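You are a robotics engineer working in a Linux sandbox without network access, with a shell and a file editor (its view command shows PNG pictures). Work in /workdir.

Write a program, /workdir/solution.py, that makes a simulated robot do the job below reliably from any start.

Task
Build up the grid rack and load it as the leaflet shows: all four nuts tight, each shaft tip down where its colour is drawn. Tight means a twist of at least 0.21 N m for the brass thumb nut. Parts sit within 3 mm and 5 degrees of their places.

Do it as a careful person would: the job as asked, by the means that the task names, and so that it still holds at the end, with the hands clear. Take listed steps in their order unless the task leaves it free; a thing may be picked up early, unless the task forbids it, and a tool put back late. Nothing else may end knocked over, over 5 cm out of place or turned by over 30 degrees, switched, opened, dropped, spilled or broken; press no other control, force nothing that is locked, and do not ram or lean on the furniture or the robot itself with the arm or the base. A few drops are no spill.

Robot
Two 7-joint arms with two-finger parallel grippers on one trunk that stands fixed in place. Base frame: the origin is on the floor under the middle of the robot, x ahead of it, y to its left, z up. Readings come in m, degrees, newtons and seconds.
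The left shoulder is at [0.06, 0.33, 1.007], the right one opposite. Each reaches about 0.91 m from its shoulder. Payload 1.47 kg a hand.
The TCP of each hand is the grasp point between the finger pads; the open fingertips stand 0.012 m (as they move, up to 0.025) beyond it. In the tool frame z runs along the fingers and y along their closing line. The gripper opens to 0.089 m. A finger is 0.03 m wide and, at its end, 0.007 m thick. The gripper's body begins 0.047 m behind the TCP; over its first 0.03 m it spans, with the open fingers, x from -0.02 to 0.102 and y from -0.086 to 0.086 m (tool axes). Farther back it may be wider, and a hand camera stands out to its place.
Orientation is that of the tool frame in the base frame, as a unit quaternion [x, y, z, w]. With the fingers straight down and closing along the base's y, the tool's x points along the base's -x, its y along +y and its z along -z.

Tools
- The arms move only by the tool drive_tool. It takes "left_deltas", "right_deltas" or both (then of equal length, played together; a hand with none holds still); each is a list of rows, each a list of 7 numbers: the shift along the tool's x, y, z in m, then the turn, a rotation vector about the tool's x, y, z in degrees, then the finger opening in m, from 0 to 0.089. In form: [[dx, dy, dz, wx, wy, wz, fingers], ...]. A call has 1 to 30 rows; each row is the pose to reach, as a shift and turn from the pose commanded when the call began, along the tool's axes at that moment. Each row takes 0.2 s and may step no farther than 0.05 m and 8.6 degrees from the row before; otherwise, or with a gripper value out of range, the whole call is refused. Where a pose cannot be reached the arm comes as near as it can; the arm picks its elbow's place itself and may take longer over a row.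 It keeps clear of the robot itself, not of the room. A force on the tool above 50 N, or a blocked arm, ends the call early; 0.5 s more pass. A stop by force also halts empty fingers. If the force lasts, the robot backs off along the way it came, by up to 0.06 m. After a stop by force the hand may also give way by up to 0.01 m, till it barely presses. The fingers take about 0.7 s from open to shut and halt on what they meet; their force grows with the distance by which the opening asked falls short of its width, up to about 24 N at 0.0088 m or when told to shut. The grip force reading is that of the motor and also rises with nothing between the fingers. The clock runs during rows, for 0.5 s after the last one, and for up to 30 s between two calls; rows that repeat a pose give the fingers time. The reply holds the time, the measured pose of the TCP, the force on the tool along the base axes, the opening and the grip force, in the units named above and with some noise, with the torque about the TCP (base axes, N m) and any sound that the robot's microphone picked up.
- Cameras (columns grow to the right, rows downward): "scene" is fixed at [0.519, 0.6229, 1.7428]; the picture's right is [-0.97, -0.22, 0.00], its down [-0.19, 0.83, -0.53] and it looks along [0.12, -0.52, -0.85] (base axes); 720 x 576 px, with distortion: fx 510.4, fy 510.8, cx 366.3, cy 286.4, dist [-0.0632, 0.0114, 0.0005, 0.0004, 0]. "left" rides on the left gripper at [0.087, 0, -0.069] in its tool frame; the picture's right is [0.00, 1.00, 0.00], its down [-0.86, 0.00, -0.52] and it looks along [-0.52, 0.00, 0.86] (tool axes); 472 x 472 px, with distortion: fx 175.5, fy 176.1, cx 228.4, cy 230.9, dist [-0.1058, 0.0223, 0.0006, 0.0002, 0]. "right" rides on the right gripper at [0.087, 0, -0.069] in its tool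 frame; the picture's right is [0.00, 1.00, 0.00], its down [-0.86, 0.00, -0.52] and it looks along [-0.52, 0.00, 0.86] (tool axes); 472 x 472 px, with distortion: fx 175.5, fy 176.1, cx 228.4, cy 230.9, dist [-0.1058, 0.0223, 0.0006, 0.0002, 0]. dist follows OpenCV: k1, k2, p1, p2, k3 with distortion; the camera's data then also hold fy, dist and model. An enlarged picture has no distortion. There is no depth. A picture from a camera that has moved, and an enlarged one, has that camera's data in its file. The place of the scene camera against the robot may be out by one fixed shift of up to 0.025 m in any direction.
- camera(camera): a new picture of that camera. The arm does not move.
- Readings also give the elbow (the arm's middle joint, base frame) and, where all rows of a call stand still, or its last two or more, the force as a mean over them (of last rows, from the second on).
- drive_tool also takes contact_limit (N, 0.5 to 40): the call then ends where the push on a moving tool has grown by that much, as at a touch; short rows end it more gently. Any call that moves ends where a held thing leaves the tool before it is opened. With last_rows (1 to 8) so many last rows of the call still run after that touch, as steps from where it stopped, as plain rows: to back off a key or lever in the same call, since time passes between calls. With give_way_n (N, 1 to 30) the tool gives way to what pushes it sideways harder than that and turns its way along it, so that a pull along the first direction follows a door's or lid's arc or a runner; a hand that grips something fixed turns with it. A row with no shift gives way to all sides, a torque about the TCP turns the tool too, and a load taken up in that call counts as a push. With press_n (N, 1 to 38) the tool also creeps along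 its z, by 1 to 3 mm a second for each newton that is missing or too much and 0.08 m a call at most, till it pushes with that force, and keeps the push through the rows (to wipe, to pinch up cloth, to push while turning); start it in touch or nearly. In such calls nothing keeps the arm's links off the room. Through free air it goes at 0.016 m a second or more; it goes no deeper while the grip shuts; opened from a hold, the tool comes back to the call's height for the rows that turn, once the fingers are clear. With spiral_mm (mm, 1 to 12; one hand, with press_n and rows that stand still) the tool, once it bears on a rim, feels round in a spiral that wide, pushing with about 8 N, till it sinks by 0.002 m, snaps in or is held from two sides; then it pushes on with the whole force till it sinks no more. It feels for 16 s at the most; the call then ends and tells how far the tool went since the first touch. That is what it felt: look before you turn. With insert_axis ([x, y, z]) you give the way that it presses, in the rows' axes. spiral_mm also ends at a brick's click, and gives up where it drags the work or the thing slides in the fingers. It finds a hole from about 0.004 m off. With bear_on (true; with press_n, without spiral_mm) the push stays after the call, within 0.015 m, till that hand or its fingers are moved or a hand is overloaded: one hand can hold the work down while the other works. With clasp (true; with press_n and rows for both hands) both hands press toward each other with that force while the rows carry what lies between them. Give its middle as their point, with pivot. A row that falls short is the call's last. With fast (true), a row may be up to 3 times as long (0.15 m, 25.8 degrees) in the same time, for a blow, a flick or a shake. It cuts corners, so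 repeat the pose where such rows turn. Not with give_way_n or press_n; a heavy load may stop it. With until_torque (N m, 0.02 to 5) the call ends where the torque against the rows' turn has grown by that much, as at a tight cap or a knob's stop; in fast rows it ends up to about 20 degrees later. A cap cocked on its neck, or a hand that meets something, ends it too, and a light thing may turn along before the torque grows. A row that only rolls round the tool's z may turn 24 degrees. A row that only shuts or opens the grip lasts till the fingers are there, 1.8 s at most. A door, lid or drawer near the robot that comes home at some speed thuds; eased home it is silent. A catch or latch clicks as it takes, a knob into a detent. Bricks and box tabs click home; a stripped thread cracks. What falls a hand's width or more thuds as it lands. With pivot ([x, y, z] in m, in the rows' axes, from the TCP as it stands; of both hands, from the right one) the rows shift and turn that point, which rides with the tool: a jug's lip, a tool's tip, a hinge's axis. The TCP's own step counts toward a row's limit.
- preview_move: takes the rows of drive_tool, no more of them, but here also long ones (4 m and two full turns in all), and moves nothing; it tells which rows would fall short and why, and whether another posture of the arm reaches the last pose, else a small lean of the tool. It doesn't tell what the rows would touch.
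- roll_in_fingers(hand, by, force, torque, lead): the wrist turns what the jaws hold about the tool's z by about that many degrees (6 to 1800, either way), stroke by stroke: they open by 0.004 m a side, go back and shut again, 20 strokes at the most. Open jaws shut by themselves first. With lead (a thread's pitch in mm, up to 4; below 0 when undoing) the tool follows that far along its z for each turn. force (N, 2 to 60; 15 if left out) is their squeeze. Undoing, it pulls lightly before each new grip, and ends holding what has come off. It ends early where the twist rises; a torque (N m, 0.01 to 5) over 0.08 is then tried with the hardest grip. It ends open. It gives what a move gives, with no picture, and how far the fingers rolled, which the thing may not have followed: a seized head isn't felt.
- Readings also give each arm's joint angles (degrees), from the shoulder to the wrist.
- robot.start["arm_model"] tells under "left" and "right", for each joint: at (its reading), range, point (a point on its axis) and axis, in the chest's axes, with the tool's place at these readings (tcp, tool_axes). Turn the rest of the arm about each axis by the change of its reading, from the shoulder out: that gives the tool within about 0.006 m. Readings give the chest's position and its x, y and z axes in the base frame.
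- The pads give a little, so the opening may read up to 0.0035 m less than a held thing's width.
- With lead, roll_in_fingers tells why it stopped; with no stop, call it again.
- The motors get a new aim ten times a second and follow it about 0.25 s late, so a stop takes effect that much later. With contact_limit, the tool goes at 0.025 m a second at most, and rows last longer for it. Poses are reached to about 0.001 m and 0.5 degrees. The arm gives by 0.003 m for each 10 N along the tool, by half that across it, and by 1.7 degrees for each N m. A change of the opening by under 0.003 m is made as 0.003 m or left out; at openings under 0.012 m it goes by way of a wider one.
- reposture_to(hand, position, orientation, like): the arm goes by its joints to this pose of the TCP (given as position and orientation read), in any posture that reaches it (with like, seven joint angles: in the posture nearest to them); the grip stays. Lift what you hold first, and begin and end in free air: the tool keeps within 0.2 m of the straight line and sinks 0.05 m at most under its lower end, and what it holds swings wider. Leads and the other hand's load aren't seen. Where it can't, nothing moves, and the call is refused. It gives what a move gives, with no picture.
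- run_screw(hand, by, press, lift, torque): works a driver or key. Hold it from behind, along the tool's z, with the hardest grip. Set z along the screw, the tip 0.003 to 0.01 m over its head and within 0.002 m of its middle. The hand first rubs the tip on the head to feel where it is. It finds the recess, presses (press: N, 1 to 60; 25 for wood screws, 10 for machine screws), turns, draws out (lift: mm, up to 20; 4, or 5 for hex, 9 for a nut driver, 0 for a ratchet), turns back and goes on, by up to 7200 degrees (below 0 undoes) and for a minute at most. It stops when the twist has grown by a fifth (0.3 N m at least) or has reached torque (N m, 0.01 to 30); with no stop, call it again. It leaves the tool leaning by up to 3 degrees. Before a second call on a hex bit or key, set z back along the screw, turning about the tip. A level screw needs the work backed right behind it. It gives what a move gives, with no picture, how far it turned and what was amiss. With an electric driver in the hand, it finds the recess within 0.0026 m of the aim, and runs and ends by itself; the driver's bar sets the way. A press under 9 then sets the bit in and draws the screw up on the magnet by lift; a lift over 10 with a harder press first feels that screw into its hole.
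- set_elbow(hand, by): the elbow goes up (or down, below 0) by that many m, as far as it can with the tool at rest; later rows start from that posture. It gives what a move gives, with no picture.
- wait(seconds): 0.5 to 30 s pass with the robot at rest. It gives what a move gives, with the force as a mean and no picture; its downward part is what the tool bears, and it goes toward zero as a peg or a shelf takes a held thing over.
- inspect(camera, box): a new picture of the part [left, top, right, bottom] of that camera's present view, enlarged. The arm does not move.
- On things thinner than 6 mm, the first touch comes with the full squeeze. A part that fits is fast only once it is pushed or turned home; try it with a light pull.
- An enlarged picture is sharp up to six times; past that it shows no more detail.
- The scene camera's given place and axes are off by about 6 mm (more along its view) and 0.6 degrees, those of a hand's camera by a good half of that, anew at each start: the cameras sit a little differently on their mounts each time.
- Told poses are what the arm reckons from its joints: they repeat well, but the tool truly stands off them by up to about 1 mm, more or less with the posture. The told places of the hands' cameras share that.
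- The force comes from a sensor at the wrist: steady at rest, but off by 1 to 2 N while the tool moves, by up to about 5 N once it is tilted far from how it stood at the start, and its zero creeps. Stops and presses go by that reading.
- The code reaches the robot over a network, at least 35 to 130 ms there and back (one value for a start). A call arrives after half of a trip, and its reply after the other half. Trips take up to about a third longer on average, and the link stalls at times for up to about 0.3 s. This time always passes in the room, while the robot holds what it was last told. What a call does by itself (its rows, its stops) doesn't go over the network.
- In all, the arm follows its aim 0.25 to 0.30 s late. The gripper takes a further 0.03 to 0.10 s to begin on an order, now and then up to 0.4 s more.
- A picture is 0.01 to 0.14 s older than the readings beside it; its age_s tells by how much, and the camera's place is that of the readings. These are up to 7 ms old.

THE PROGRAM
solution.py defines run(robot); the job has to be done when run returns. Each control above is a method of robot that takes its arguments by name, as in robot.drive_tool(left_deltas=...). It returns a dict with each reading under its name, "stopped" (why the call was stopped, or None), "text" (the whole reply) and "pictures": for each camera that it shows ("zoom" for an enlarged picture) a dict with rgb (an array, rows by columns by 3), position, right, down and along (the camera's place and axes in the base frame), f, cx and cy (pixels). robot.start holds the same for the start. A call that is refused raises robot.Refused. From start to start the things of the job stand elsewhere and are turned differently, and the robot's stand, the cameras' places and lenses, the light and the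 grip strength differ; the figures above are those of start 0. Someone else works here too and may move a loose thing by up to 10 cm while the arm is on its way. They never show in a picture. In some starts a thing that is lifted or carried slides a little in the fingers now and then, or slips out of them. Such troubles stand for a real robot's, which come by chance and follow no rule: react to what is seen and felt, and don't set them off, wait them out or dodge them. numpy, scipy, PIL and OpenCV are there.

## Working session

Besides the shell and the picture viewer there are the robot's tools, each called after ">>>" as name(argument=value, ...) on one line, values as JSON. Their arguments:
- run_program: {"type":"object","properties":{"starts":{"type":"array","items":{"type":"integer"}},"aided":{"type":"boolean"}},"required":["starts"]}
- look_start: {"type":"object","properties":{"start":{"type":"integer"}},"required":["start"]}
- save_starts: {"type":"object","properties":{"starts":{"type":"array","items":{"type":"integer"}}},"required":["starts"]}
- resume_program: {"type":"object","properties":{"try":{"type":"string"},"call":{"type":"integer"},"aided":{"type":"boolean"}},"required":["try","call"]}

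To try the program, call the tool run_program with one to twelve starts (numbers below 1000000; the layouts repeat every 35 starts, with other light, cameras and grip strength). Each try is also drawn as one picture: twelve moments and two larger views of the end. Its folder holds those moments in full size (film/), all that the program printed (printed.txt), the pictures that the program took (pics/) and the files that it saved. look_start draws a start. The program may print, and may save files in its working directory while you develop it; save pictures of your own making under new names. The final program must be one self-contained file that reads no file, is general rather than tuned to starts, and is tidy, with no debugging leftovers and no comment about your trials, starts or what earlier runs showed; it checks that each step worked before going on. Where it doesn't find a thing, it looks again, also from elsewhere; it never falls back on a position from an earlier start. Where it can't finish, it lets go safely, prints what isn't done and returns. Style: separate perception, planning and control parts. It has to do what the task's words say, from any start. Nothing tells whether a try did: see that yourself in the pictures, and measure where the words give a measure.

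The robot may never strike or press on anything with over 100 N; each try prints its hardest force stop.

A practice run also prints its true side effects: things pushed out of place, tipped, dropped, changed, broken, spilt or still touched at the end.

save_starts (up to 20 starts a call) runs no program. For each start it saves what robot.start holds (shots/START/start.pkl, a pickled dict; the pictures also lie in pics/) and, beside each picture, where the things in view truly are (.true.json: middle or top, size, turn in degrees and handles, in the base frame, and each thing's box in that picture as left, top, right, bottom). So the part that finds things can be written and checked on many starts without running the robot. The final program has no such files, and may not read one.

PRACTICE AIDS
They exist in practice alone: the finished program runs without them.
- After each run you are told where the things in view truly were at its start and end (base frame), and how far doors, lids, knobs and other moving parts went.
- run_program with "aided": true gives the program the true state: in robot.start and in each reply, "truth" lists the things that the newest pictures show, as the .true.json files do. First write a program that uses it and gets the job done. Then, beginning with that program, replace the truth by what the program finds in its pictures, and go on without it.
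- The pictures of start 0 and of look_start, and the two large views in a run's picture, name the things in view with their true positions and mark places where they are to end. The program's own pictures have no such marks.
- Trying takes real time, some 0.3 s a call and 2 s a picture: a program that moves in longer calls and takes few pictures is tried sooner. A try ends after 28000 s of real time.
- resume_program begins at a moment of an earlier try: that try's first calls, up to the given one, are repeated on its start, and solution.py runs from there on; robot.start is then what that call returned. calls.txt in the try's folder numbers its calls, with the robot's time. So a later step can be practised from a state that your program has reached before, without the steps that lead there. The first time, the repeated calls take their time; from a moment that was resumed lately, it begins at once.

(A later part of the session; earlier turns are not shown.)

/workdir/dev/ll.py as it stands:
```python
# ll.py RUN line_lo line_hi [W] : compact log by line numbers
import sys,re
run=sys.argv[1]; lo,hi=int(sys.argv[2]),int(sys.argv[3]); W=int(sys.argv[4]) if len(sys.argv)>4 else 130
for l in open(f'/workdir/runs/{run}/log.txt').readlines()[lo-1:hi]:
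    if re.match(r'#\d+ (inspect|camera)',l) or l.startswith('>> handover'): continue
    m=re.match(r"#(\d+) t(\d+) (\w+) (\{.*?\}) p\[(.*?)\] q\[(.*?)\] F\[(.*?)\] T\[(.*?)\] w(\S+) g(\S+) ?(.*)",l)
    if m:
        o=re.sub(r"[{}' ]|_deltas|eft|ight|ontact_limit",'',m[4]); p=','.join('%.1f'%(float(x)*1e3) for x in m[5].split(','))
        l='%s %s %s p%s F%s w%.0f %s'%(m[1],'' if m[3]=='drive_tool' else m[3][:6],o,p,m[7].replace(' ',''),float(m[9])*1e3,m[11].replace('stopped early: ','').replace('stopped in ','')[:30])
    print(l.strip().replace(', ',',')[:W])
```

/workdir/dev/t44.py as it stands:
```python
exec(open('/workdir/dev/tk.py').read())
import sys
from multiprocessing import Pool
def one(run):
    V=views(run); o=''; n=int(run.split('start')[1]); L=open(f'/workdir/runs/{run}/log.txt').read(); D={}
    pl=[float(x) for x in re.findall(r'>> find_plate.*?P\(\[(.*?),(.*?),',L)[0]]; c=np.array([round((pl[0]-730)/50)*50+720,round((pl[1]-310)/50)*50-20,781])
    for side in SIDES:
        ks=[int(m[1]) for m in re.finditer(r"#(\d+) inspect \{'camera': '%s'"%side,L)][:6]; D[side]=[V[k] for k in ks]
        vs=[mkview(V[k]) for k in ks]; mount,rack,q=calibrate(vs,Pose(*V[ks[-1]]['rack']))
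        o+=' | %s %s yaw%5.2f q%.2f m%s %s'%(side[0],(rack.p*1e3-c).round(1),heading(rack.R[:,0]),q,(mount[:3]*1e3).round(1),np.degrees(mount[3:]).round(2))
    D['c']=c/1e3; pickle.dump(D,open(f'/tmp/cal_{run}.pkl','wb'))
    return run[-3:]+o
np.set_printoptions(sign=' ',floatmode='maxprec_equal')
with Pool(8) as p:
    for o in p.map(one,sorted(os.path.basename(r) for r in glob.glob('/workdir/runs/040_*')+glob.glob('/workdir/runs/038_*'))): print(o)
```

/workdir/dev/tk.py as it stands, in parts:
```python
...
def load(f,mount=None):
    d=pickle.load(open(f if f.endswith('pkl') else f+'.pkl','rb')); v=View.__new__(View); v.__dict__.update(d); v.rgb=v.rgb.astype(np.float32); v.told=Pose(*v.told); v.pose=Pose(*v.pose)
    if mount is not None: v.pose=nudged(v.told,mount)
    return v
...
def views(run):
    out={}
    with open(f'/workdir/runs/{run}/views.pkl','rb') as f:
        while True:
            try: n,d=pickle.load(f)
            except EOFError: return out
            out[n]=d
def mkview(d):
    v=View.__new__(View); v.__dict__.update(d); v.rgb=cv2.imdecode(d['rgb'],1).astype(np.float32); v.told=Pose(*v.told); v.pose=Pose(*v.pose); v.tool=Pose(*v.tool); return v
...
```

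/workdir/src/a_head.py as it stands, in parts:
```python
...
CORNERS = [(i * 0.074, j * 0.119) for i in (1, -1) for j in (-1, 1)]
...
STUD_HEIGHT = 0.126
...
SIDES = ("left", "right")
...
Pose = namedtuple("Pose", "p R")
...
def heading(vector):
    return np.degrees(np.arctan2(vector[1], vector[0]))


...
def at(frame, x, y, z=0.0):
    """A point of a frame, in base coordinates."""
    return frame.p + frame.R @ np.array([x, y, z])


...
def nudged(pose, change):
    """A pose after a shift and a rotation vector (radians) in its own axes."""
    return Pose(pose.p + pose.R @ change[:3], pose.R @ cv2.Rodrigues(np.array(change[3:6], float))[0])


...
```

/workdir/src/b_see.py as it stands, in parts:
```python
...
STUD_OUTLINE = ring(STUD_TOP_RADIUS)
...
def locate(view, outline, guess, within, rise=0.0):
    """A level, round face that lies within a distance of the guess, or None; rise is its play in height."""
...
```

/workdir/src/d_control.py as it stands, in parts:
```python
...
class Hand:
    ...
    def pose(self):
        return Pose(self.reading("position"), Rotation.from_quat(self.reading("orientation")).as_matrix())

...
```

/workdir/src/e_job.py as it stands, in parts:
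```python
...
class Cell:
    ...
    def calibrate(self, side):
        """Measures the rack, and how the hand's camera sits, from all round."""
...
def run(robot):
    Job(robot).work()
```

```bash
cd /workdir; export OMP_NUM_THREADS=1; sed -i 's/Pool(8)/Pool(2)/' dev/t44.py; time python3 dev/t44.py; grep -n "BODY_HOLDS" -B3 -A6 src/c_plan.py | head -60
```

```text
t23 | l [ 0.6 -1.6  1.6] yaw-0.17 q0.87 m[ 3.4  1.4  0.2] [-0.40  0.10  0.68] | r [ 1.2  1.0 -0.9] yaw-0.08 q0.90 m[ 0.7 -3.0  0.5] [-0.07  0.36  0.18]
t24 | l [ 1.0 -1.1 -1.7] yaw-0.09 q0.89 m[-1.6 -2.8  3.0] [ 0.02  0.12  0.21] | r [ 0.6 -0.6 -0.4] yaw-0.13 q0.95 m[-1.4  0.6 -0.2] [ 0.13 -0.47 -0.24]
t25 | l [-1.2 -0.9 -1.1] yaw 0.13 q0.97 m[ 1.5 -2.1 -2.7] [-0.11 -0.01  0.18] | r [ 0.1 -0.7 -0.9] yaw 0.05 q0.89 m[ 0.7 -1.0 -7.9] [ 0.07  0.01  0.35]
t26 | l [-0.7 -0.3 -1.5] yaw-0.03 q0.86 m[-0.7 -0.4 -2.8] [-0.06 -0.28 -0.20] | r [-1.5  0.4 -0.8] yaw 0.08 q0.85 m[ 0.0 -1.2 -4.8] [-0.36 -0.10  0.20]
t27 | l [-0.7  0.0 -0.8] yaw 0.06 q0.90 m[-1.8 -4.6 -5.8] [-0.27 -0.04 -0.19] | r [ 0.7 -0.7 -0.8] yaw 0.04 q0.93 m[ 0.5  2.2  0.7] [-0.36  0.17 -0.05]
t28 | l [ 0.9 -0.9 -1.0] yaw 0.12 q0.94 m[ 3.2 -2.5  2.2] [-0.29 -0.01 -0.18] | r [-0.6  0.6 -0.2] yaw 0.72 q0.88 m[ 2.5 -2.8  5.4] [ 0.17 -0.23 -0.60]
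t29 | l [-0.9 -0.5 -1.1] yaw-0.02 q0.88 m[-2.6 -5.8 -1.4] [ 0.03 -0.14  0.05] | r [ 0.3 -2.4 -0.6] yaw-0.06 q0.87 m[ 2.4 -1.2  2.4] [-0.24 -0.14 -0.10]
t30 | l [-1.1  0.6 -1.1] yaw-0.01 q0.92 m[ 1.4  3.7  5.4] [-0.07  0.04 -0.09] | r [ 0.9 -0.1 -1.3] yaw-0.04 q0.90 m[-2.2  2.2 -7.3] [-0.22  0.21  0.01]
t31 | l [-0.8 -0.2 -1.0] yaw-0.58 q0.90 m[-2.2 -0.6 -3.0] [ 0.27  0.01  0.83] | r [ 0.2 -0.1 -0.4] yaw-0.07 q0.96 m[ 1.2 -2.1  5.2] [-0.52  0.11 -0.10]
t32 | l [ 1.2 -1.0 -1.4] yaw 0.14 q0.94 m[ 0.5 -1.0  4.0] [-0.11 -0.10 -0.08] | r [ 0.3 -0.9 -0.2] yaw-0.05 q0.92 m[ 3.1 -1.3  3.0] [ 0.24 -0.27  0.22]
t33 | l [-0.1 -1.1 -1.3] yaw 0.02 q0.96 m[ 2.1  1.9 -4.4] [-0.04  0.32  0.16] | r [-2.5  0.7 -0.9] yaw 0.01 q0.79 m[ 0.0 -1.9  1.0] [ 0.32  0.06  0.03]
t34 | l [ 0.7  0.0 -1.3] yaw-0.22 q0.86 m[ 1.2 -1.9 -2.9] [ 0.11  0.28  0.27] | r [-0.3  0.9 -0.9] yaw-0.01 q0.85 m[ 1.0 -0.0  0.3] [-0.04 -0.03  0.55]
351 | l [-1.4  0.9 -0.7] yaw-0.01 q0.85 m[ 1.7  1.2  1.2] [ 0.34  0.25 -0.34] | r [ 0.2 -0.3 -0.9] yaw 0.05 q0.88 m[ 2.8 -2.2 -2.5] [-0.01  0.27  0.06]
355 | l [ 0.1  0.4 -2.3] yaw-0.77 q0.94 m[-4.1  3.3  5.8] [-0.22  0.08  0.40] | r [-0.6 -2.0 -2.2] yaw-0.26 q0.91 m[ 3.7  0.6  2.8] [ 0.33 -0.04  0.22]
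359 | l [-1.4 -1.6 -1.8] yaw-0.18 q0.90 m[ 2.0 -2.8 -3.4] [-0.24  0.42 -0.09] | r [ 0.1  0.7 -1.0] yaw-0.12 q0.85 m[ -7.0  -2.8 -10.8] [-0.23  0.19 -0.04]
362 | l [-1.1 -0.3 -2.0] yaw-0.04 q0.93 m[ 1.0 -1.2 -0.5] [-0.17  0.29  0.11] | r [ 0.3 -1.0 -0.8] yaw-0.01 q0.90 m[ 1.5  3.2  7.0] [-0.24  0.05 -0.12]
365 | l [-0.5 -0.0 -1.1] yaw 0.34 q0.93 m[ 1.9  3.0 -0.8] [-0.37  0.01 -0.02] | r [-0.1  0.6 -1.0] yaw-0.03 q0.90 m[ 4.1  1.0 -0.6] [ 0.10 -0.15 -0.26]
368 | l [-0.3  0.0 -1.4] yaw 0.12 q0.89 m[ 2.7 -2.1  3.1] [ 0.19 -0.03  0.02] | r [ 0.0 -1.7 -1.1] yaw 0.01 q0.94 m[ 0.1  0.4 -6.8] [-0.18 -0.13 -0.33]
372 | l [-0.2 -0.4 -1.4] yaw-0.40 q0.89 m[-1.7  0.4  3.0] [-0.01 -0.17  0.64] | r [-0.8  1.3 -1.2] yaw-0.21 q0.85 m[-0.3 -1.0 -4.2] [-0.21  0.55  0.12]
376 | l [ 0.6 -0.1 -0.8] yaw 0.39 q0.96 m[ 0.7 -3.4  5.6] [-0.03 -0.27 -0.20] | r [-0.5  2.5 -0.1] yaw 0.13 q0.96 m[-2.7 -0.9  5.9] [-0.44 -0.14 -0.19]
379 | l [-1.2  0.4 -1.2] yaw-0.07 q0.90 m[ 0.5  1.2  6.2] [ 0.08  0.47 -0.31] | r [ 0.9 -1.5 -0.7] yaw-0.03 q0.88 m[ 1.6 -2.4  3.1] [-0.30  0.08 -0.30]
381 | l [-0.7 -0.7 -2.5] yaw 0.83 q0.86 m[ 1.8 -2.4  2.1] [ 0.33 -0.62 -0.82] | r [ 0.8 -0.4 -1.3] yaw 0.13 q0.84 m[ 1.8  2.3 -7.5] [ 0.03 -0.08  0.42]
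383 | l [ 0.6  0.3 -1.4] yaw-0.04 q0.88 m[ 0.0  1.7 -4.4] [-0.19 -0.33 -0.02] | r [-1.2 -1.1 -0.7] yaw-0.06 q0.87 m[-1.9 -1.1  3.1] [ 0.03  0.09  0.16]
384 | l [ 0.1 -1.7 -0.8] yaw-0.38 q0.85 m[-1.5 -1.0  3.7] [ 0.23 -0.24  0.16] | r [ 1.2 -0.1 -0.8] yaw 0.01 q0.85 m[ 4.2  1.7 -1.6] [-0.04 -0.50 -0.03]
576-NUT_HOLDS = holds(NUT, 2 * NUT_RADIUS, NUT_OPENING,
577-                  [(NUT_HEIGHT - NUT_PAD_HEIGHT, tilt, nut_pads(tilt), -abs(tilt - 45) / 12) for tilt in range(10, 66, 5)])
578-HEAD_HOLDS = holds(SHAFTS["red"], 2 * HEAD_RADIUS, HEAD_OPENING, [(0.014, tilt, (0, 0, 0), -tilt / 5) for tilt in (50, 55, 60)])
579:BODY_HOLDS = holds(SHAFTS["red"], 2 * BODY_RADIUS, 0.048,
580-                   [(0.074, tilt, (0, 0, z), (90 - tilt) / 6 - z * 200) for tilt in range(90, 125, 5) for z in (-0.002, 0.006, 0.013)])
581-ANY_SPACER_HOLDS = holds(SPACER, 2 * SPACER_RADIUS, 0.036,
582-                         [(depth, tilt, point, -depth * 30) for depth in (0.016, 0.035, 0.053)
583-                          for tilt in (-90, -75, -60, -45, 45, 60, 70, 80, 90, 105) for point in PAD_ENDS])
584-ANY_NUT_HOLDS = holds(NUT, 2 * NUT_RADIUS, NUT_OPENING,
585-                      [(NUT_DISC / 2, tilt, point, -abs(point[0]) * 50) for tilt in range(-180, 180, 10) for point in PAD_ENDS])
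586-UPTURNED_NUT_HOLDS = holds(NUT, 2 * NUT_RADIUS, NUT_OPENING, [(0.002, 180 + tilt, nut_pads(tilt), 0.0) for tilt in range(-30, 76, 5)])
587-SHAFT_TILTS = (-90, -75, -60, -45, -35, 90, 105, 120, 135)
588:ANY_BODY_HOLDS = holds(SHAFTS["red"], 2 * BODY_RADIUS, 0.042,
589-                       [(depth, tilt, (0, 0, z), -z * 250 - (depth - 0.074) * 200) for depth in (0.074, 0.087, 0.098)
590-                        for tilt in SHAFT_TILTS for z in (0.006, 0.013, 0.018)])
591-# A shaft would swing if it were lifted by one of its ends, but it can be towed by them.
592-TOWING_HOLDS = [holds(SHAFTS["red"], width, width + 0.01,
593-                      [(depth, tilt, (0, 0, z), 0.0) for tilt in (*SHAFT_TILTS, -105, -120, -135, 45, 60, 75) for z in reaches])
594-                for depth, width, reaches in ((0.02, 0.044, (0.008, 0.018)), (0.12, 0.018, (0.017, 0.022)), (0.168, 0.014, (0.02, 0.024)))]
--
630-        return [(part, NUT_HOLDS if part.lean < 15 else ANY_NUT_HOLDS if part.lean < 165 else UPTURNED_NUT_HOLDS)]
631-    if part.kind == SPACER:
632-        return [(part, ANY_SPACER_HOLDS), (part.reversed(), ANY_SPACER_HOLDS)]
633:    return [(part, ANY_BODY_HOLDS)]
634-
635-
636-def grip_space(models, part, bench):
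637-    """How much room the roomiest grip on a round part leaves."""
638-    best = -1.0
639-    for (end, choice), model in itertools.product(any_holds(part), models):
real	0m16.808s
user	0m26.068s
sys	0m3.046s
```

```bash
cd /workdir; export OMP_NUM_THREADS=1; cat > dev/t46.py <<'E'
exec(open('/workdir/dev/tk.py').read())
import sys
from multiprocessing import Pool
def one(run):
    V=views(run); o=''; L=open(f'/workdir/runs/{run}/log.txt').read(); c=pickle.load(open(f'/tmp/cal_{run}.pkl','rb'))['c']*1e3; R=[]
    for side in SIDES:
        ks=[int(m[1]) for m in re.finditer(r"#(\d+) inspect \{'camera': '%s'"%side,L)][:8]
        for kk in (ks[:6],ks[:6]+[ks[7]]*2):
            vs=[mkview(V[k]) for k in kk]; mount,rack,q=calibrate(vs,Pose(*V[ks[5]]['rack']))
            o+=' | %s %s yaw%5.2f q%.2f'%(side[0],(rack.p*1e3-c).round(1),heading(rack.R[:,0]),q); R.append([*(rack.p*1e3-c),heading(rack.R[:,0])])
    return run[-3:]+o,R
np.set_printoptions(sign=' ',floatmode='maxprec_equal')
with Pool(2) as p:
    out=p.map(one,sorted(os.path.basename(r) for r in glob.glob('/workdir/runs/040_*')+glob.glob('/workdir/runs/038_*')))
for o,_ in out: print(o)
print(np.sqrt((np.array([r for _,r in out])**2).mean(0)))
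E
time python3 dev/t46.py; grep -n "^def viewpoint" -A22 src/c_plan.py; grep -n "^def plate_over_studs" -B2 -A28 src/c_plan.py
```

```text
t23 | l [ 0.6 -1.6  1.6] yaw-0.17 q0.87 | l [ 0.6 -1.7  1.5] yaw-0.07 q0.87 | r [ 1.2  1.0 -0.9] yaw-0.08 q0.90 | r [ 1.2  1.0 -1.2] yaw 0.04 q0.90
t24 | l [ 1.0 -1.1 -1.7] yaw-0.09 q0.89 | l [ 1.0 -1.1 -1.8] yaw-0.08 q0.85 | r [ 0.6 -0.6 -0.4] yaw-0.13 q0.95 | r [ 0.5 -0.6 -0.7] yaw-0.04 q0.92
t25 | l [-1.2 -0.9 -1.1] yaw 0.13 q0.97 | l [-1.2 -0.9 -1.3] yaw-0.12 q0.93 | r [ 0.1 -0.7 -0.9] yaw 0.05 q0.89 | r [ 0.1 -0.7 -0.8] yaw-0.00 q0.90
t26 | l [-0.7 -0.3 -1.5] yaw-0.03 q0.86 | l [-0.6 -0.3 -1.7] yaw-0.05 q0.87 | r [-1.5  0.4 -0.8] yaw 0.08 q0.85 | r [-1.5  0.4 -0.8] yaw 0.04 q0.86
t27 | l [-0.7  0.0 -0.8] yaw 0.06 q0.90 | l [-0.7  0.0 -0.8] yaw 0.01 q0.90 | r [ 0.7 -0.7 -0.8] yaw 0.04 q0.93 | r [ 0.7 -0.7 -0.8] yaw 0.01 q0.93
t28 | l [ 0.9 -0.9 -1.0] yaw 0.12 q0.94 | l [ 0.9 -1.0 -1.2] yaw-0.01 q0.93 | r [-0.6  0.6 -0.2] yaw 0.72 q0.88 | r [-0.6  0.5 -0.1] yaw 0.05 q0.89
t29 | l [-0.9 -0.5 -1.1] yaw-0.02 q0.88 | l [-0.9 -0.5 -1.3] yaw-0.05 q0.89 | r [ 0.3 -2.4 -0.6] yaw-0.06 q0.87 | r [ 0.3 -2.4 -0.6] yaw-0.09 q0.89
t30 | l [-1.1  0.6 -1.1] yaw-0.01 q0.92 | l [-1.1  0.6 -1.2] yaw 0.07 q0.92 | r [ 0.9 -0.1 -1.3] yaw-0.04 q0.90 | r [ 0.9 -0.1 -1.5] yaw 0.03 q0.89
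t31 | l [-0.8 -0.2 -1.0] yaw-0.58 q0.90 | l [-0.7 -0.2 -1.0] yaw-0.03 q0.91 | r [ 0.2 -0.1 -0.4] yaw-0.07 q0.96 | r [ 0.2 -0.1 -0.6] yaw 0.00 q0.95
t32 | l [ 1.2 -1.0 -1.4] yaw 0.14 q0.94 | l [ 1.2 -1.0 -1.6] yaw-0.01 q0.91 | r [ 0.3 -0.9 -0.2] yaw-0.05 q0.92 | r [ 0.3 -0.9 -0.4] yaw-0.03 q0.91
t33 | l [-0.1 -1.1 -1.3] yaw 0.02 q0.96 | l [-0.2 -1.1 -1.4] yaw 0.01 q0.95 | r [-2.5  0.7 -0.9] yaw 0.01 q0.79 | r [-2.4  0.7 -0.8] yaw-0.03 q0.83
t34 | l [ 0.7  0.0 -1.3] yaw-0.22 q0.86 | l [ 0.8  0.0 -1.2] yaw 0.04 q0.88 | r [-0.3  0.9 -0.9] yaw-0.01 q0.85 | r [-0.4  0.9 -1.1] yaw 0.05 q0.86
351 | l [-1.4  0.9 -0.7] yaw-0.01 q0.85 | l [-1.4  0.9 -0.6] yaw 0.05 q0.86 | r [ 0.2 -0.3 -0.9] yaw 0.05 q0.88 | r [ 0.2 -0.3 -1.0] yaw 0.05 q0.89
355 | l [ 0.1  0.4 -2.3] yaw-0.77 q0.94 | l [ 0.0  0.3 -2.4] yaw 0.07 q0.90 | r [-0.6 -2.0 -2.2] yaw-0.26 q0.91 | r [-0.6 -2.0 -2.2] yaw-0.11 q0.92
359 | l [-1.4 -1.6 -1.8] yaw-0.18 q0.90 | l [-1.4 -1.6 -1.9] yaw-0.13 q0.89 | r [ 0.1  0.7 -1.0] yaw-0.12 q0.85 | r [ 0.0  0.7 -1.1] yaw-0.06 q0.86
362 | l [-1.1 -0.3 -2.0] yaw-0.04 q0.93 | l [-1.1 -0.3 -2.1] yaw 0.02 q0.92 | r [ 0.3 -1.0 -0.8] yaw-0.01 q0.90 | r [ 0.3 -1.0 -0.9] yaw-0.02 q0.91
365 | l [-0.5 -0.0 -1.1] yaw 0.34 q0.93 | l [-0.6  0.0 -1.2] yaw 0.01 q0.93 | r [-0.1  0.6 -1.0] yaw-0.03 q0.90 | r [-0.1  0.6 -1.0] yaw-0.04 q0.91
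368 | l [-0.3  0.0 -1.4] yaw 0.12 q0.89 | l [-0.3 -0.0 -1.5] yaw 0.01 q0.89 | r [ 0.0 -1.7 -1.1] yaw 0.01 q0.94 | r [ 0.0 -1.6 -1.0] yaw 0.03 q0.94
372 | l [-0.2 -0.4 -1.4] yaw-0.40 q0.89 | l [-0.2 -0.4 -1.5] yaw-0.04 q0.89 | r [-0.8  1.3 -1.2] yaw-0.21 q0.85 | r [-0.8  1.3 -1.3] yaw-0.07 q0.86
376 | l [ 0.6 -0.1 -0.8] yaw 0.39 q0.96 | l [ 0.6 -0.2 -0.9] yaw 0.01 q0.95 | r [-0.5  2.5 -0.1] yaw 0.13 q0.96 | r [-0.5  2.5 -0.2] yaw 0.14 q0.93
379 | l [-1.2  0.4 -1.2] yaw-0.07 q0.90 | l [-1.3  0.4 -1.3] yaw-0.06 q0.90 | r [ 0.9 -1.5 -0.7] yaw-0.03 q0.88 | r [ 0.9 -1.5 -0.6] yaw-0.09 q0.92
381 | l [-0.7 -0.7 -2.5] yaw 0.83 q0.86 | l [-0.6 -0.8 -2.5] yaw-0.05 q0.84 | r [ 0.8 -0.4 -1.3] yaw 0.13 q0.84 | r [ 0.8 -0.4 -1.2] yaw 0.07 q0.84
383 | l [ 0.6  0.3 -1.4] yaw-0.04 q0.88 | l [ 0.6  0.3 -1.5] yaw-0.01 q0.88 | r [-1.2 -1.1 -0.7] yaw-0.06 q0.87 | r [-1.3 -1.1 -0.8] yaw-0.07 q0.88
384 | l [ 0.1 -1.7 -0.8] yaw-0.38 q0.85 | l [ 0.2 -1.7 -0.8] yaw-0.10 q0.86 | r [ 1.2 -0.1 -0.8] yaw 0.01 q0.85 | r [ 1.3 -0.1 -0.7] yaw-0.02 q0.88
[[ 0.8508  0.8180  1.4127  0.3151]
 [ 0.8489  0.8294  1.5006  0.0585]
 [ 0.8641  1.1330  0.9466  0.1744]
 [ 0.8568  1.1340  0.9806  0.0590]]
405:def viewpoint(model, target, swing, slant, distance, bench):
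406-    """A free tool pose whose camera sees the target from about this far, slanting from straight down."""
407-    yaw = model.bearing(target) + swing
408-    lens = target + rotation(level(yaw - 90), slant) @ UP * distance
409-    for tilt in range(int(15 + slant), 66, 5):
410-        pose = tool_at(lens, yaw, tilt, CAMERA_IN_TOOL)
411-        if model.spare_reach(pose) > 0.03:
412-            break
413-    spheres = np.vstack([finger_spheres(FULL_OPENING), hand_spheres(FULL_OPENING)])
414-    poses = stacked([within_reach(model, shifted(pose, UP * rise)) for rise in np.arange(0, 0.25, 0.03)])
415-    return among(poses, np.minimum(gaps(poses, spheres, bench.solids()), 0.03).argmax())
416-
417-
418-def clear_route(model, joints, start, goal, spheres, bench):
419-    """The lowest way from start to goal that keeps the arm and its load well clear."""
420-    solids = bench.solids()
421-    ends = stacked([start, goal])
422-    narrow = gaps(ends, spheres, solids) - 0.002
423-    slants = [escape(model, pose, spheres, bench) for pose in (start, goal)]
424-    for height in np.arange(min(ends.p[:, 2]), bench.table + 0.45, 0.03):
425-        up, down = rising(model, start, height, slants[0]), rising(model, goal, height, slants[1])[::-1]
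426-        across = stacked(between(up[-1], down[0], 0.01, 3.0))
427-        away = np.linalg.norm(across.p[:, None] - ends.p, axis=2)
854-
855-
856:def plate_over_studs(rack, pitch):
857-    return Pose(at(rack, 0, 0, STUD_HEIGHT + 0.008 + pitch * 0.0013), rack.R @ rotation([0, 1, 0], -pitch))
858-
859-
860-def plate_grip(model, plate, hold, bench):
861-    """The grip on the grid plate by a hold, with the room that it leaves under the holes."""
862-    frame = plate.pose if plate.pose.R[:, 0] @ level(45) > 0 else Pose(plate.pose.p, plate.pose.R @ rotation(UP, 180))
863-    pose = compose(frame, hold)
864-    way = stacked([pose, withdrawn(pose, 0.04)])
865-    space = min(room(model, way, opening, bench.without(plate)).min() for opening in (PLATE_OPENING, PLATE_WIDTH))
866-    if (placed(pose, pad_corners(PLATE_WIDTH))[:, 2] < bench.table - 0.001).any():
867-        space = -1.0
868-    return Grip(model.side, pose, among(way, 1), inverse(hold), PLATE_WIDTH, PLATE_OPENING, space, 0.0)
869-
870-
871-def fitting_grip(model, plate, bench):
872-    """The deep grip on the grid plate that leans forward as far as it takes to get over the studs; or None."""
873-    for depth in (0.023, 0.019):
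874-        options = [plate_hold(lean, 15 - lean / 2, depth) for lean in range(21)]
875-        hold = next((hold for lean, hold in enumerate(options) if model.spare_reach(
876-            compose(plate_over_studs(bench.rack, np.clip(lean - 5, 0, 4)), hold)) > 0.008), options[-1])
877-        grip = plate_grip(model, plate, hold, bench)
878-        if grip.space > LEAST_SPACE:
879-            return grip
880-    return None
881-
882-
883-def shifting_grips(model, plate, bench):
884-    """Any grips with which to bring the grid plate back onto its stand, those by the middle holes first."""
real	0m38.143s
user	1m2.342s
sys	0m3.016s
```

```bash
cd /workdir; export OMP_NUM_THREADS=1; cat > dev/t47.py <<'E'
exec(open('/workdir/dev/tk.py').read())
import sys
from multiprocessing import Pool
def one(run):
    V=views(run); L=open(f'/workdir/runs/{run}/log.txt').read(); out=run[-3:]; R=[]
    for side in SIDES:
        ks=[int(m[1]) for m in re.finditer(r"#(\d+) inspect \{'camera': '%s'"%side,L)]
        sk=[k for k in ks if k in V and V[k]['args'] and abs(V[k]['args'][1]-.015)<1e-6][:6]
        for kk in (ks[:6],ks[:6]+[ks[7]]*2):
            mount,rack,q=calibrate([mkview(V[k]) for k in kk],Pose(*V[ks[5]]['rack'])); o=[]
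            for k in sk:
                v=mkview(V[k]); v.pose=nudged(v.told,mount)
                g=min((at(rack,*c,STUD_HEIGHT) for c in CORNERS),key=lambda p:np.linalg.norm(p-V[k]['args'][0]))
                t=locate(v,STUD_OUTLINE,g,0.007)
                o.append(np.full(2,np.nan) if t is None else (t-g)[:2]*1e3)
            o=np.array(o).reshape(-1,2); out+='\n   %s %s'%(side[0],' '.join('(%.1f,%.1f)'%tuple(x) for x in o)); R.append(np.nanmean((o**2).sum(1)) if len(o) else np.nan)
    return out,R
with Pool(2) as p:
    out=p.map(one,sorted(os.path.basename(r) for r in glob.glob('/workdir/runs/040_*')))
for o,_ in out: print(o)
print(np.sqrt(np.nanmean(np.array([r for _,r in out]),0)))
E
time python3 dev/t47.py 2>&1 | grep -v Warn
```

```text
351
   l (0.6,-0.2) (0.6,-0.2) (0.2,-0.3) (0.4,-0.3) (0.1,-0.2) (-1.7,0.4)
   l (0.8,-0.1) (0.6,0.0) (0.4,-0.0) (0.6,-0.1) (0.3,0.0) (-1.4,0.8)
   r (0.8,0.2) (0.2,0.3) (-0.1,0.1) (0.8,0.5) (-1.7,-0.1) (0.9,0.7)
   r (0.9,-0.0) (0.3,-0.0) (-0.0,-0.3) (0.8,0.2) (-1.7,-0.5) (1.1,0.5)
355
   l (nan,nan) (3.3,-0.6) (nan,nan) (-0.5,3.6) (-1.4,3.3) (3.2,-0.9)
   l (nan,nan) (1.3,-0.1) (nan,nan) (1.8,2.8) (0.6,2.2) (2.0,0.3)
   r (0.9,1.8) (0.8,1.0) (-0.5,0.6) (-2.3,-1.2)
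   r (0.7,1.5) (0.6,0.8) (-0.7,0.3) (-2.4,-1.0)
359
   l (1.7,-0.1) (1.2,-0.0) (1.4,-0.7) (1.0,0.2) (1.5,-0.2) (1.2,0.1)
   l (1.8,0.2) (1.4,0.4) (1.6,-0.2) (1.0,0.8) (1.8,0.3) (1.6,0.7)
   r (0.6,0.8) (-1.0,-0.4)
   r (0.3,1.1) (-1.4,-0.0)
362
   l (1.3,-0.3) (0.8,-0.1) (0.8,-0.6) (0.9,0.7) (1.1,-0.3) (1.3,-0.0)
   l (1.4,-0.1) (1.4,0.1) (0.9,-0.3) (1.0,1.1) (1.4,0.0) (1.6,0.4)
   r (-0.7,-0.1) (-1.6,-0.6)
   r (-0.6,-0.4) (-1.5,-0.9)
365
   l (nan,nan) (nan,nan) (-0.2,-0.6) (nan,nan) (1.7,-1.1) (-0.1,-1.0)
   l (nan,nan) (nan,nan) (0.8,-0.3) (nan,nan) (1.1,-0.2) (-0.7,0.1)
   r (0.7,0.5) (0.0,0.3) (-1.6,-0.7)
   r (0.7,0.5) (0.0,0.3) (-1.6,-0.7)
368
   l (0.5,-0.8) (1.3,-0.8) (0.3,-0.7) (1.2,0.1) (2.3,-0.8) (-0.4,-0.4)
   l (1.2,-0.1) (1.3,0.0) (1.0,-0.3) (0.8,0.7) (2.4,0.0) (-0.3,0.5)
   r (-0.5,-0.5) (-0.6,-0.3) (-2.1,-0.9)
   r (-0.3,-1.0) (-0.5,-0.8) (-1.9,-1.3)
372
   l (2.3,0.7) (0.1,1.3) (2.1,-0.4) (-0.4,0.3) (0.3,0.9) (-1.1,1.4)
   l (1.5,0.0) (0.9,0.6) (1.3,-0.1) (0.5,0.5) (1.3,0.5) (-0.2,0.9)
   r (0.6,1.0) (0.0,1.1) (2.4,0.0) (-0.9,0.2) (-0.3,0.3)
   r (0.3,0.3) (-0.2,0.3) (1.9,-0.3) (-1.1,-0.2) (0.3,0.0)
376
   l (-0.1,-1.7) (1.7,-1.8) (-0.9,-0.8) (2.2,0.0) (1.8,-1.6) (0.5,-1.7)
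   l (1.2,-0.2) (1.1,-0.3) (0.6,-0.4) (1.0,0.6) (1.3,-0.2) (-0.1,-0.2)
   r (1.2,0.1) (0.4,-0.4) (0.9,0.2) (-0.8,-0.8)
   r (1.4,-0.7) (0.6,-1.2) (1.1,-0.5) (-0.6,-1.6)
379
   l (1.0,-0.1) (0.4,-0.6) (0.2,-0.5) (0.5,-0.3) (-0.2,0.0) (-1.9,0.4)
   l (1.1,0.2) (0.6,-0.2) (0.4,-0.0) (0.7,0.3) (-0.1,0.6) (-1.8,1.1)
   r (0.5,0.2) (0.5,0.3) (-0.4,-0.1) (0.4,0.3) (-1.6,-0.5) (1.2,-0.1)
   r (0.6,0.3) (0.6,0.4) (-0.3,0.0) (0.5,0.2) (-1.3,-0.5) (1.1,-0.2)
381
   l (-1.7,-4.2) (2.9,-3.8) (2.9,-3.6) (2.8,-3.8) (2.7,-3.7) (3.1,-4.0)
   l (1.3,-0.1) (1.5,0.5) (1.5,0.6) (1.4,0.4) (1.3,0.5) (1.7,0.3)
   r 
   r 
383
   l (1.3,-0.1) (0.7,-0.4) (0.3,0.2) (1.2,-0.6) (0.9,-0.0) (0.2,0.0)
   l (1.5,0.4) (1.0,0.1) (0.2,0.8) (1.5,0.0) (1.1,0.7) (0.5,0.8)
   r (0.6,1.0) (-0.1,0.9) (0.3,0.5) (-1.7,-0.6)
   r (0.6,0.8) (-0.1,0.6) (0.4,0.2) (-1.7,-0.9)
384
   l (1.8,0.7) (0.2,1.3) (1.3,-0.5) (-0.2,0.5) (0.3,0.6) (-0.6,1.4)
   l (1.1,0.2) (0.7,0.7) (0.7,-0.3) (0.5,0.7) (0.9,0.3) (0.0,1.0)
   r (0.2,0.5) (-0.1,0.3) (-2.0,-0.8)
   r (0.3,0.7) (-0.0,0.6) (-1.9,-0.6)
[2.0854 1.359  1.2572 1.2724]
real	0m23.587s
user	0m41.370s
sys	0m1.852s
```

```bash
cd /workdir; export OMP_NUM_THREADS=1; cat > dev/t48.py <<'E'
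import re,glob,os,numpy as np
# first and last feel-down of every slip_on
for run in sorted(glob.glob('/workdir/runs/040_*')):
    L=open(run+'/log.txt').read().split('\n'); o=run[-3:]; i=0; kind=''
    while i<len(L):
        if L[i].startswith('== install'): kind=L[i][12:15]
        if L[i].startswith('>> locate [[') and kind in('spa','nut') and 'find_end_on' in ''.join(L[i-3:i])+''.join(x for x in L[i-3:i] if 'find_held' in x).replace('find_held','find_end_on'):
            P=[];Z=[];j=i+1;prev=None;last=False
            while j<len(L) and not L[j].startswith(('>>','==','!!')):
                m=re.match(r"#(\d+) t\d+ drive_tool (\{.*?\}) p\[(.*?)\]",L[j])
                if m:
                    p=np.array(eval(m[3]))*1e3; c=("'contact_limit': %s"%('4.0' if kind=='spa' else '3.0')) in m[2]
                    if c and not last: P.append(prev); Z.append(prev[2]-p[2])
                    last=c; prev=p; side=m[2][2]
                j+=1
            if P: o+=' %s%s:%d(%.1f,%.1f)'%(kind[0],side,len(P),*(P[-1]-P[0])[:2])+('z%.1f'%Z[0] if len(P)>1 else '')
        i+=1
    print(o)
E
python3 dev/t48.py
cat > dev/t49.py <<'E'
exec(open('/workdir/dev/tk.py').read())
from multiprocessing import Pool
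def one(run):
    V=views(run); L=open(f'/workdir/runs/{run}/log.txt').read(); R=[]
    for side in SIDES:
        ks=[int(m[1]) for m in re.finditer(r"#(\d+) inspect \{'camera': '%s'"%side,L)]
        sk=[k for k in ks if k in V and V[k]['args'] and abs(V[k]['args'][1]-.015)<1e-6][:9]
        mount,rack,q=calibrate([mkview(V[k]) for k in ks[:6]+[ks[7]]*2],Pose(*V[ks[5]]['rack']))
        for k in sk:
            v=mkview(V[k]); v.pose=nudged(v.told,mount)
            g=min((at(rack,*c,STUD_HEIGHT) for c in CORNERS),key=lambda p:np.linalg.norm(p-V[k]['args'][0]))
            t=locate(v,STUD_OUTLINE,g,0.007)
            if t is None: print(run,k,'none'); continue
            s=(t-v.pose.p); s=s[:2]/-s[2]; R.append([side=='left',*((t-g)[:2]*1e3),*s])
    return R
with Pool(2) as p: R=np.array(sum(p.map(one,sorted(os.path.basename(r) for r in glob.glob('/workdir/runs/040_*'))),[]))
for s in (1,0):
    r=R[R[:,0]==s]; print(s,len(r),r.mean(0))
    for h in range(0,8): e=r[:,1:3]-h*r[:,3:5]; print('  h',h,e.mean(0),np.sqrt((e**2).sum(1).mean()))
E
python3 dev/t49.py
```

```text
351 sr:1(0.0,0.0) sl:1(0.0,0.0) sl:1(0.0,0.0) sl:1(0.0,0.0) nr:3(-1.5,-0.1)z4.8 nl:1(0.0,0.0) nr:3(-1.5,0.2)z4.0 nr:1(0.0,0.0)
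355 sr:1(0.0,0.0) sl:1(0.0,0.0) sl:1(0.0,0.0) sl:1(0.0,0.0) nr:5(-0.6,1.6)z4.4 nl:1(0.0,0.0) nl:1(0.0,0.0) nl:1(0.0,0.0)
359 sl:1(0.0,0.0) sl:1(0.0,0.0) sl:1(0.0,0.0) sl:1(0.0,0.0) nl:1(0.0,0.0) nl:1(0.0,0.0) nl:1(0.0,0.0) nl:1(0.0,0.0)
362 sl:1(0.0,0.0) sl:1(0.0,0.0) sl:1(0.0,0.0) sl:1(0.0,0.0) nl:1(0.0,0.0) nl:2(0.2,0.0)z4.8 nl:2(1.2,-1.3)z4.5 nl:2(0.5,1.5)z4.2
365 sl:1(0.0,0.0) sl:1(0.0,0.0) sl:1(0.0,0.0) sl:1(0.0,0.0) nr:3(-0.8,-0.3)z4.4 nl:1(0.0,0.0) nl:3(-1.7,0.9)z4.0 nl:2(1.4,0.5)z3.8
368 sl:1(0.0,0.0) sl:1(0.0,0.0) sl:1(0.0,0.0) sl:1(0.0,0.0) nr:4(-0.2,1.5)z5.4 nl:3(-1.8,0.7)z2.0 nl:1(0.0,0.0) nl:6(-0.5,-1.6)z3.6
372 sl:1(0.0,0.0) sl:1(0.0,0.0) sl:3(-1.5,1.8)z2.0 sl:1(0.0,0.0) nr:1(0.0,0.0) nl:3(-1.4,0.5)z5.8 nr:3(-0.8,-0.5)z3.5 nr:3(-1.1,-0.9)z4.3
376 sl:3(-2.0,0.7)z0.3 sl:1(0.0,0.0) sl:1(0.0,0.0) sl:1(0.0,0.0) nr:6(0.0,-1.6)z3.3 nl:3(-1.6,0.3)z4.0 nr:3(-1.1,-0.7)z3.9 nl:3(-0.6,-0.5)z4.4
379 sr:1(0.0,0.0) sl:1(0.0,0.0) sl:1(0.0,0.0) sl:1(0.0,0.0) nr:3(-1.4,-0.4)z3.9 nl:1(0.0,0.0) nr:3(-0.7,0.1)z4.5 nr:3(-1.8,-0.4)z3.3
381 sl:13(2.9,-3.5)z0.0 sl:1(0.0,0.0) sl:1(0.0,0.0) sl:1(0.0,0.0) sl:1(0.0,0.0) sl:1(0.0,0.0) sl:5(0.2,0.9)z0.0
383 sr:1(0.0,0.0) sl:1(0.0,0.0) sl:3(-2.0,1.8)z0.7 sl:1(0.0,0.0) nl:3(-0.7,0.0)z2.0 nl:9(-2.2,0.5)z4.3 nr:1(0.0,0.0) nl:3(-0.4,0.3)z4.5
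384 sl:1(0.0,0.0) sl:1(0.0,0.0) sl:1(0.0,0.0) sl:1(0.0,0.0) nr:3(-1.5,-1.1)z4.2 nl:1(0.0,0.0) nl:4(0.8,1.0)z3.1 nl:1(0.0,0.0)
1 90 [ 1.      0.7505  0.3823  0.011  -0.0046]
  h 0 [0.7505 0.3823] 1.4100030647447275
  h 1 [0.7396 0.3869] 1.2316164641558425
  h 2 [0.7286 0.3915] 1.1046497217523992
  h 3 [0.7177 0.396 ] 1.0479619847844024
  h 4 [0.7067 0.4006] 1.0727530266266199
  h 5 [0.6957 0.4052] 1.1738718888863386
  h 6 [0.6848 0.4098] 1.3340737564678669
  h 7 [0.6738 0.4144] 1.5349696364008925
0 42 [ 0.     -0.1104 -0.0875 -0.1504 -0.0566]
  h 0 [-0.1104 -0.0875] 1.232560562387471
  h 1 [ 0.04   -0.0308] 0.9324722982941757
  h 2 [0.1903 0.0258] 0.7303444200579293
  h 3 [0.3407 0.0825] 0.7147731769058716
  h 4 [0.4911 0.1391] 0.8955432734542197
  h 5 [0.6415 0.1958] 1.1860413789260114
  h 6 [0.7919 0.2524] 1.5247917523750438
  h 7 [0.9422 0.3091] 1.8859705621742424
```

```bash
cd /workdir; python3 dev/ll.py 040_start384 925 1035 125 | cut -c1-125
```

```text
762  r:4 p733.6,-115.1,932.5 F-1.3,1.1,-10.9 w32
763  l:30,c:12.0 p503.0,267.0,1090.3 F0.2,-0.8,0.0 w56
764  l:30,c:12.0 p625.7,64.7,1062.2 F0.5,-1.3,0.4 w56
765  l:30,c:12.0 p735.7,-116.9,1037.3 F0.7,-1.5,1.0 w56
>> find_top [red shaft [734.0,-117.2,1002.9]] -> [732.9,-122.2,1007.5] 0.1s
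767  l:4,c:5.0 p733.3,-122.5,1018.1 F1.0,-1.2,1.1 w56
>> find_top [red shaft [732.9,-122.2,1007.5]] -> [733.3,-122.5,1006.9] 0.1s
769  l:6,c:5.0 p733.1,-122.8,993.6 F0.7,-1.5,1.1 w56
>> find_top [red shaft [733.3,-122.5,1006.9]] -> [733.1,-122.9,1007.9] 0.1s
771  l:1,c:5.0 p733.5,-123.0,994.0 F0.6,-1.5,1.0 w56
772  l:1 p733.9,-122.3,994.5 F2.7,-0.1,1.6 w43
773  r:1 p733.8,-114.9,933.7 F-1.3,1.2,-1.5 w60
774  r:7 p702.7,-230.4,927.5 F-1.2,0.9,-1.6 w60
775  r:6 p698.1,-221.4,949.6 F-1.0,0.5,-1.5 w60
== present [Hand function]
776  l:22 p812.0,0.1,1067.6 F0.6,-1.2,-8.9 w43
>> find_swung  -> red s[817.8,-2.7,991.0] ax[-0.022,0.0,1.0] 0.1s
>> find_end_on  -> red s[811.1,0.6,988.2] ax[-0.022,0.0,1.0] 0.1s
== insert_shaft [P([813.3,-1.8,1070.2] z[0.69,-0.303,-0.657]) P([813.3,-1.8,927.2] z[0.69,-0.303,-0.657])]
779  l:4 p813.8,-1.3,1070.5 F0.2,-1.4,-8.9 w43
780  l:4 p813.1,-1.9,1070.3 F0.4,-1.6,-8.8 w43
781  l:30,c:4.0 p813.3,-1.5,1012.0 F0.5,-1.5,-8.9 w43
782  l:4,c:4.0 p813.0,-1.4,1003.4 F0.5,-1.6,-8.9 w43
783  l:4 p813.1,-1.4,1003.6 F0.5,-1.6,-8.9 w43
784  l:12,c:5.0 p814.2,-1.9,949.2 F0.5,-1.6,-5.8 w43
785  l:4 p813.8,-1.8,949.2 F0.6,-1.5,-4.3 w43
786  l:4 p813.7,-1.7,949.2 F0.5,-1.9,0.4 w43
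787  l:4 p811.4,-2.7,949.0 F-0.3,-1.7,3.3 w43
788  l:16 p813.6,-2.0,1065.7 F0.8,-1.6,-8.9 w43
!! insert_shaft the red shaft did not go in
789  r:10 p697.9,-221.1,1010.1 F-0.7,0.8,-1.0 w60
== install [red shaft [0.0413 -0.0792 0.158] method]
790  r:5 p698.2,-221.3,949.9 F-0.8,0.7,-1.0 w60
== present [Hand function]
791  l:6 p813.8,-1.9,1069.3 F0.6,-1.5,-9.1 w43
>> find_swung  -> red s[820.2,-4.2,990.3] ax[-0.019,0.011,1.0] 0.1s
>> find_end_on  -> red s[812.3,-2.5,989.5] ax[-0.019,0.011,1.0] 0.1s
== insert_shaft [P([813.9,-2.1,1070.3] z[0.677,-0.298,-0.673]) P([813.9,-2.1,927.3] z[0.677,-0.298,-0.673])]
794  l:4 p813.2,-2.5,1070.2 F0.7,-1.4,-8.8 w43
795  l:4 p814.3,-1.8,1070.9 F0.4,-1.5,-8.9 w43
796  l:4 p813.4,-2.4,1069.5 F0.6,-1.5,-8.8 w43
797  l:30,c:4.0 p814.2,-1.5,1011.1 F0.5,-1.5,-8.8 w43
798  l:3,c:4.0 p814.3,-2.5,1004.9 F0.5,-1.5,-8.7 w43
799  l:4 p814.4,-2.4,1005.0 F0.5,-1.5,-8.8 w43
800  l:12,c:5.0 p813.8,-2.2,949.2 F0.4,-1.2,-6.1 w43
801  l:4 p813.7,-2.1,949.2 F0.7,-1.4,-4.6 w43
802  l:4 p813.8,-2.0,949.2 F0.1,-1.6,0.4 w43
803  l:4 p813.3,-2.9,949.3 F-0.8,-1.6,3.4 w43
804  l:16 p814.1,-2.8,1064.2 F0.6,-1.3,-8.7 w43
!! insert_shaft the red shaft did not go in
805  r:10 p698.5,-221.6,1009.8 F-0.8,0.8,-1.0 w60
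== unload [Hand]
== install [red shaft [0.0413 -0.0792 0.158] method]
806  r:5 p697.4,-220.8,950.5 F-0.8,0.7,-0.9 w60
== present [Hand function]
807  l:6 p814.3,-2.6,1070.2 F0.8,-1.7,-8.7 w43
>> find_swung  -> red s[820.4,-4.1,991.2] ax[-0.017,0.003,1.0] 0.1s
>> find_end_on  -> red s[812.2,-2.4,990.2] ax[-0.017,0.003,1.0] 0.1s
== insert_shaft [P([814.1,-2.3,1070.6] z[0.662,-0.291,-0.69]) P([814.1,-2.3,927.6] z[0.662,-0.291,-0.69])]
810  l:4 p814.0,-1.8,1070.5 F0.6,-1.5,-8.7 w43
811  l:4 p814.2,-2.3,1070.8 F0.5,-1.5,-8.6 w43
812  l:4 p813.9,-2.1,1070.5 F0.6,-1.6,-8.9 w43
813  l:30,c:4.0 p814.0,-2.7,1010.3 F0.7,-1.4,-8.7 w43
814  l:3,c:4.0 p814.1,-2.3,1004.3 F0.6,-1.2,-8.8 w43
815  l:4 p814.1,-2.3,1004.5 F0.6,-1.3,-8.7 w43
816  l:12,c:5.0 p813.8,-2.3,947.8 F0.7,-1.5,-8.5 w43
817  l:4 p813.9,-2.2,947.8 F0.6,-1.4,-8.6 w43
818  l:12,c:5.0 p814.0,-1.8,935.5 F0.9,-1.6,-5.3 w43 row 10 (left hand): CONTACT
819  l:6 p814.8,-2.0,946.5 F0.6,-1.3,-8.8 w43
820  l:4 p814.8,-3.5,948.2 F0.5,-1.4,-8.9 w43
821  l:4 p816.3,-2.8,946.9 F0.1,-1.2,-9.0 w43
822  l:4 p816.4,-3.4,947.8 F0.6,-1.5,-8.8 w43
823  l:12,c:5.0 p815.9,-2.9,936.4 F1.6,-1.4,-4.9 w43 row 10 (left hand): CONTACT
824  l:6 p815.4,-3.2,947.0 F0.6,-1.3,-8.7 w43
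825  l:4 p812.5,-1.2,946.8 F0.8,-1.6,-8.8 w43
826  l:4 p812.3,-1.0,947.7 F0.8,-1.6,-8.9 w43
827  l:12,c:5.0 p813.1,-1.9,927.7 F0.8,-1.2,-4.7 w43
828  l:1 p812.2,-1.8,925.8 F0.7,-1.4,0.3 w56
829  l:7 p812.2,-2.1,970.7 F0.8,-1.5,0.0 w56
== centre_shaft [red shaft [812.0,-0.5,938.2] P([813.1,-1.9,927.7] z[0.664,-0.29,-0.689])]
830  r:9 p697.5,-220.6,1117.0 F-1.1,0.6,-1.0 w60
831 repost hand:r p379.9,-470.4,1116.9 F-0.3,0.6,1.1 w60
832  r:4 p380.0,-469.4,1116.7 F-0.5,0.2,1.0 w60
833  l:7 p710.6,43.4,985.6 F0.8,-1.7,0.3 w56
835  l:7 p813.3,-0.3,970.0 F0.7,-1.7,0.2 w56
>> find_top [red shaft [812.0,-0.5,938.2]] -> [811.9,-0.5,940.0] 0.1s
>> find_axis  -> [-24.4,15.2,999.6] 0.1s
>> shaft_offsets  -> [[-0.1,0.1,0.0],[1.1,-0.7,-0.0],[2.1,-1.3,-0.0]] 0.6s
837  l:4 p813.3,-1.7,962.3 F0.7,-1.8,0.2 w56
838  l:7,c:5.0 p812.2,-2.5,926.6 F0.9,-1.7,0.3 w56
839  l:1 p812.7,-1.9,928.6 F1.0,0.3,2.6 w43
840  l:4 p812.2,-1.9,928.6 F0.4,-0.9,-4.9 w43
841  l:4 p811.6,-1.7,929.1 F0.8,-1.4,-8.7 w43
842  l:4 p811.8,-1.3,930.4 F0.8,-1.4,-9.0 w43
843  l:4 p811.8,-1.1,929.3 F0.9,-1.4,-9.1 w43
844  l:2 p811.6,-0.9,928.6 F0.7,-1.9,-7.3 w43
845  l:1 p811.9,-1.2,929.0 F0.9,-1.4,0.5 w56
846  l:7 p810.1,-0.5,976.0 F0.6,-1.6,0.2 w56
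847  l:7 p711.9,43.9,985.9 F0.8,-1.6,0.5 w56
```

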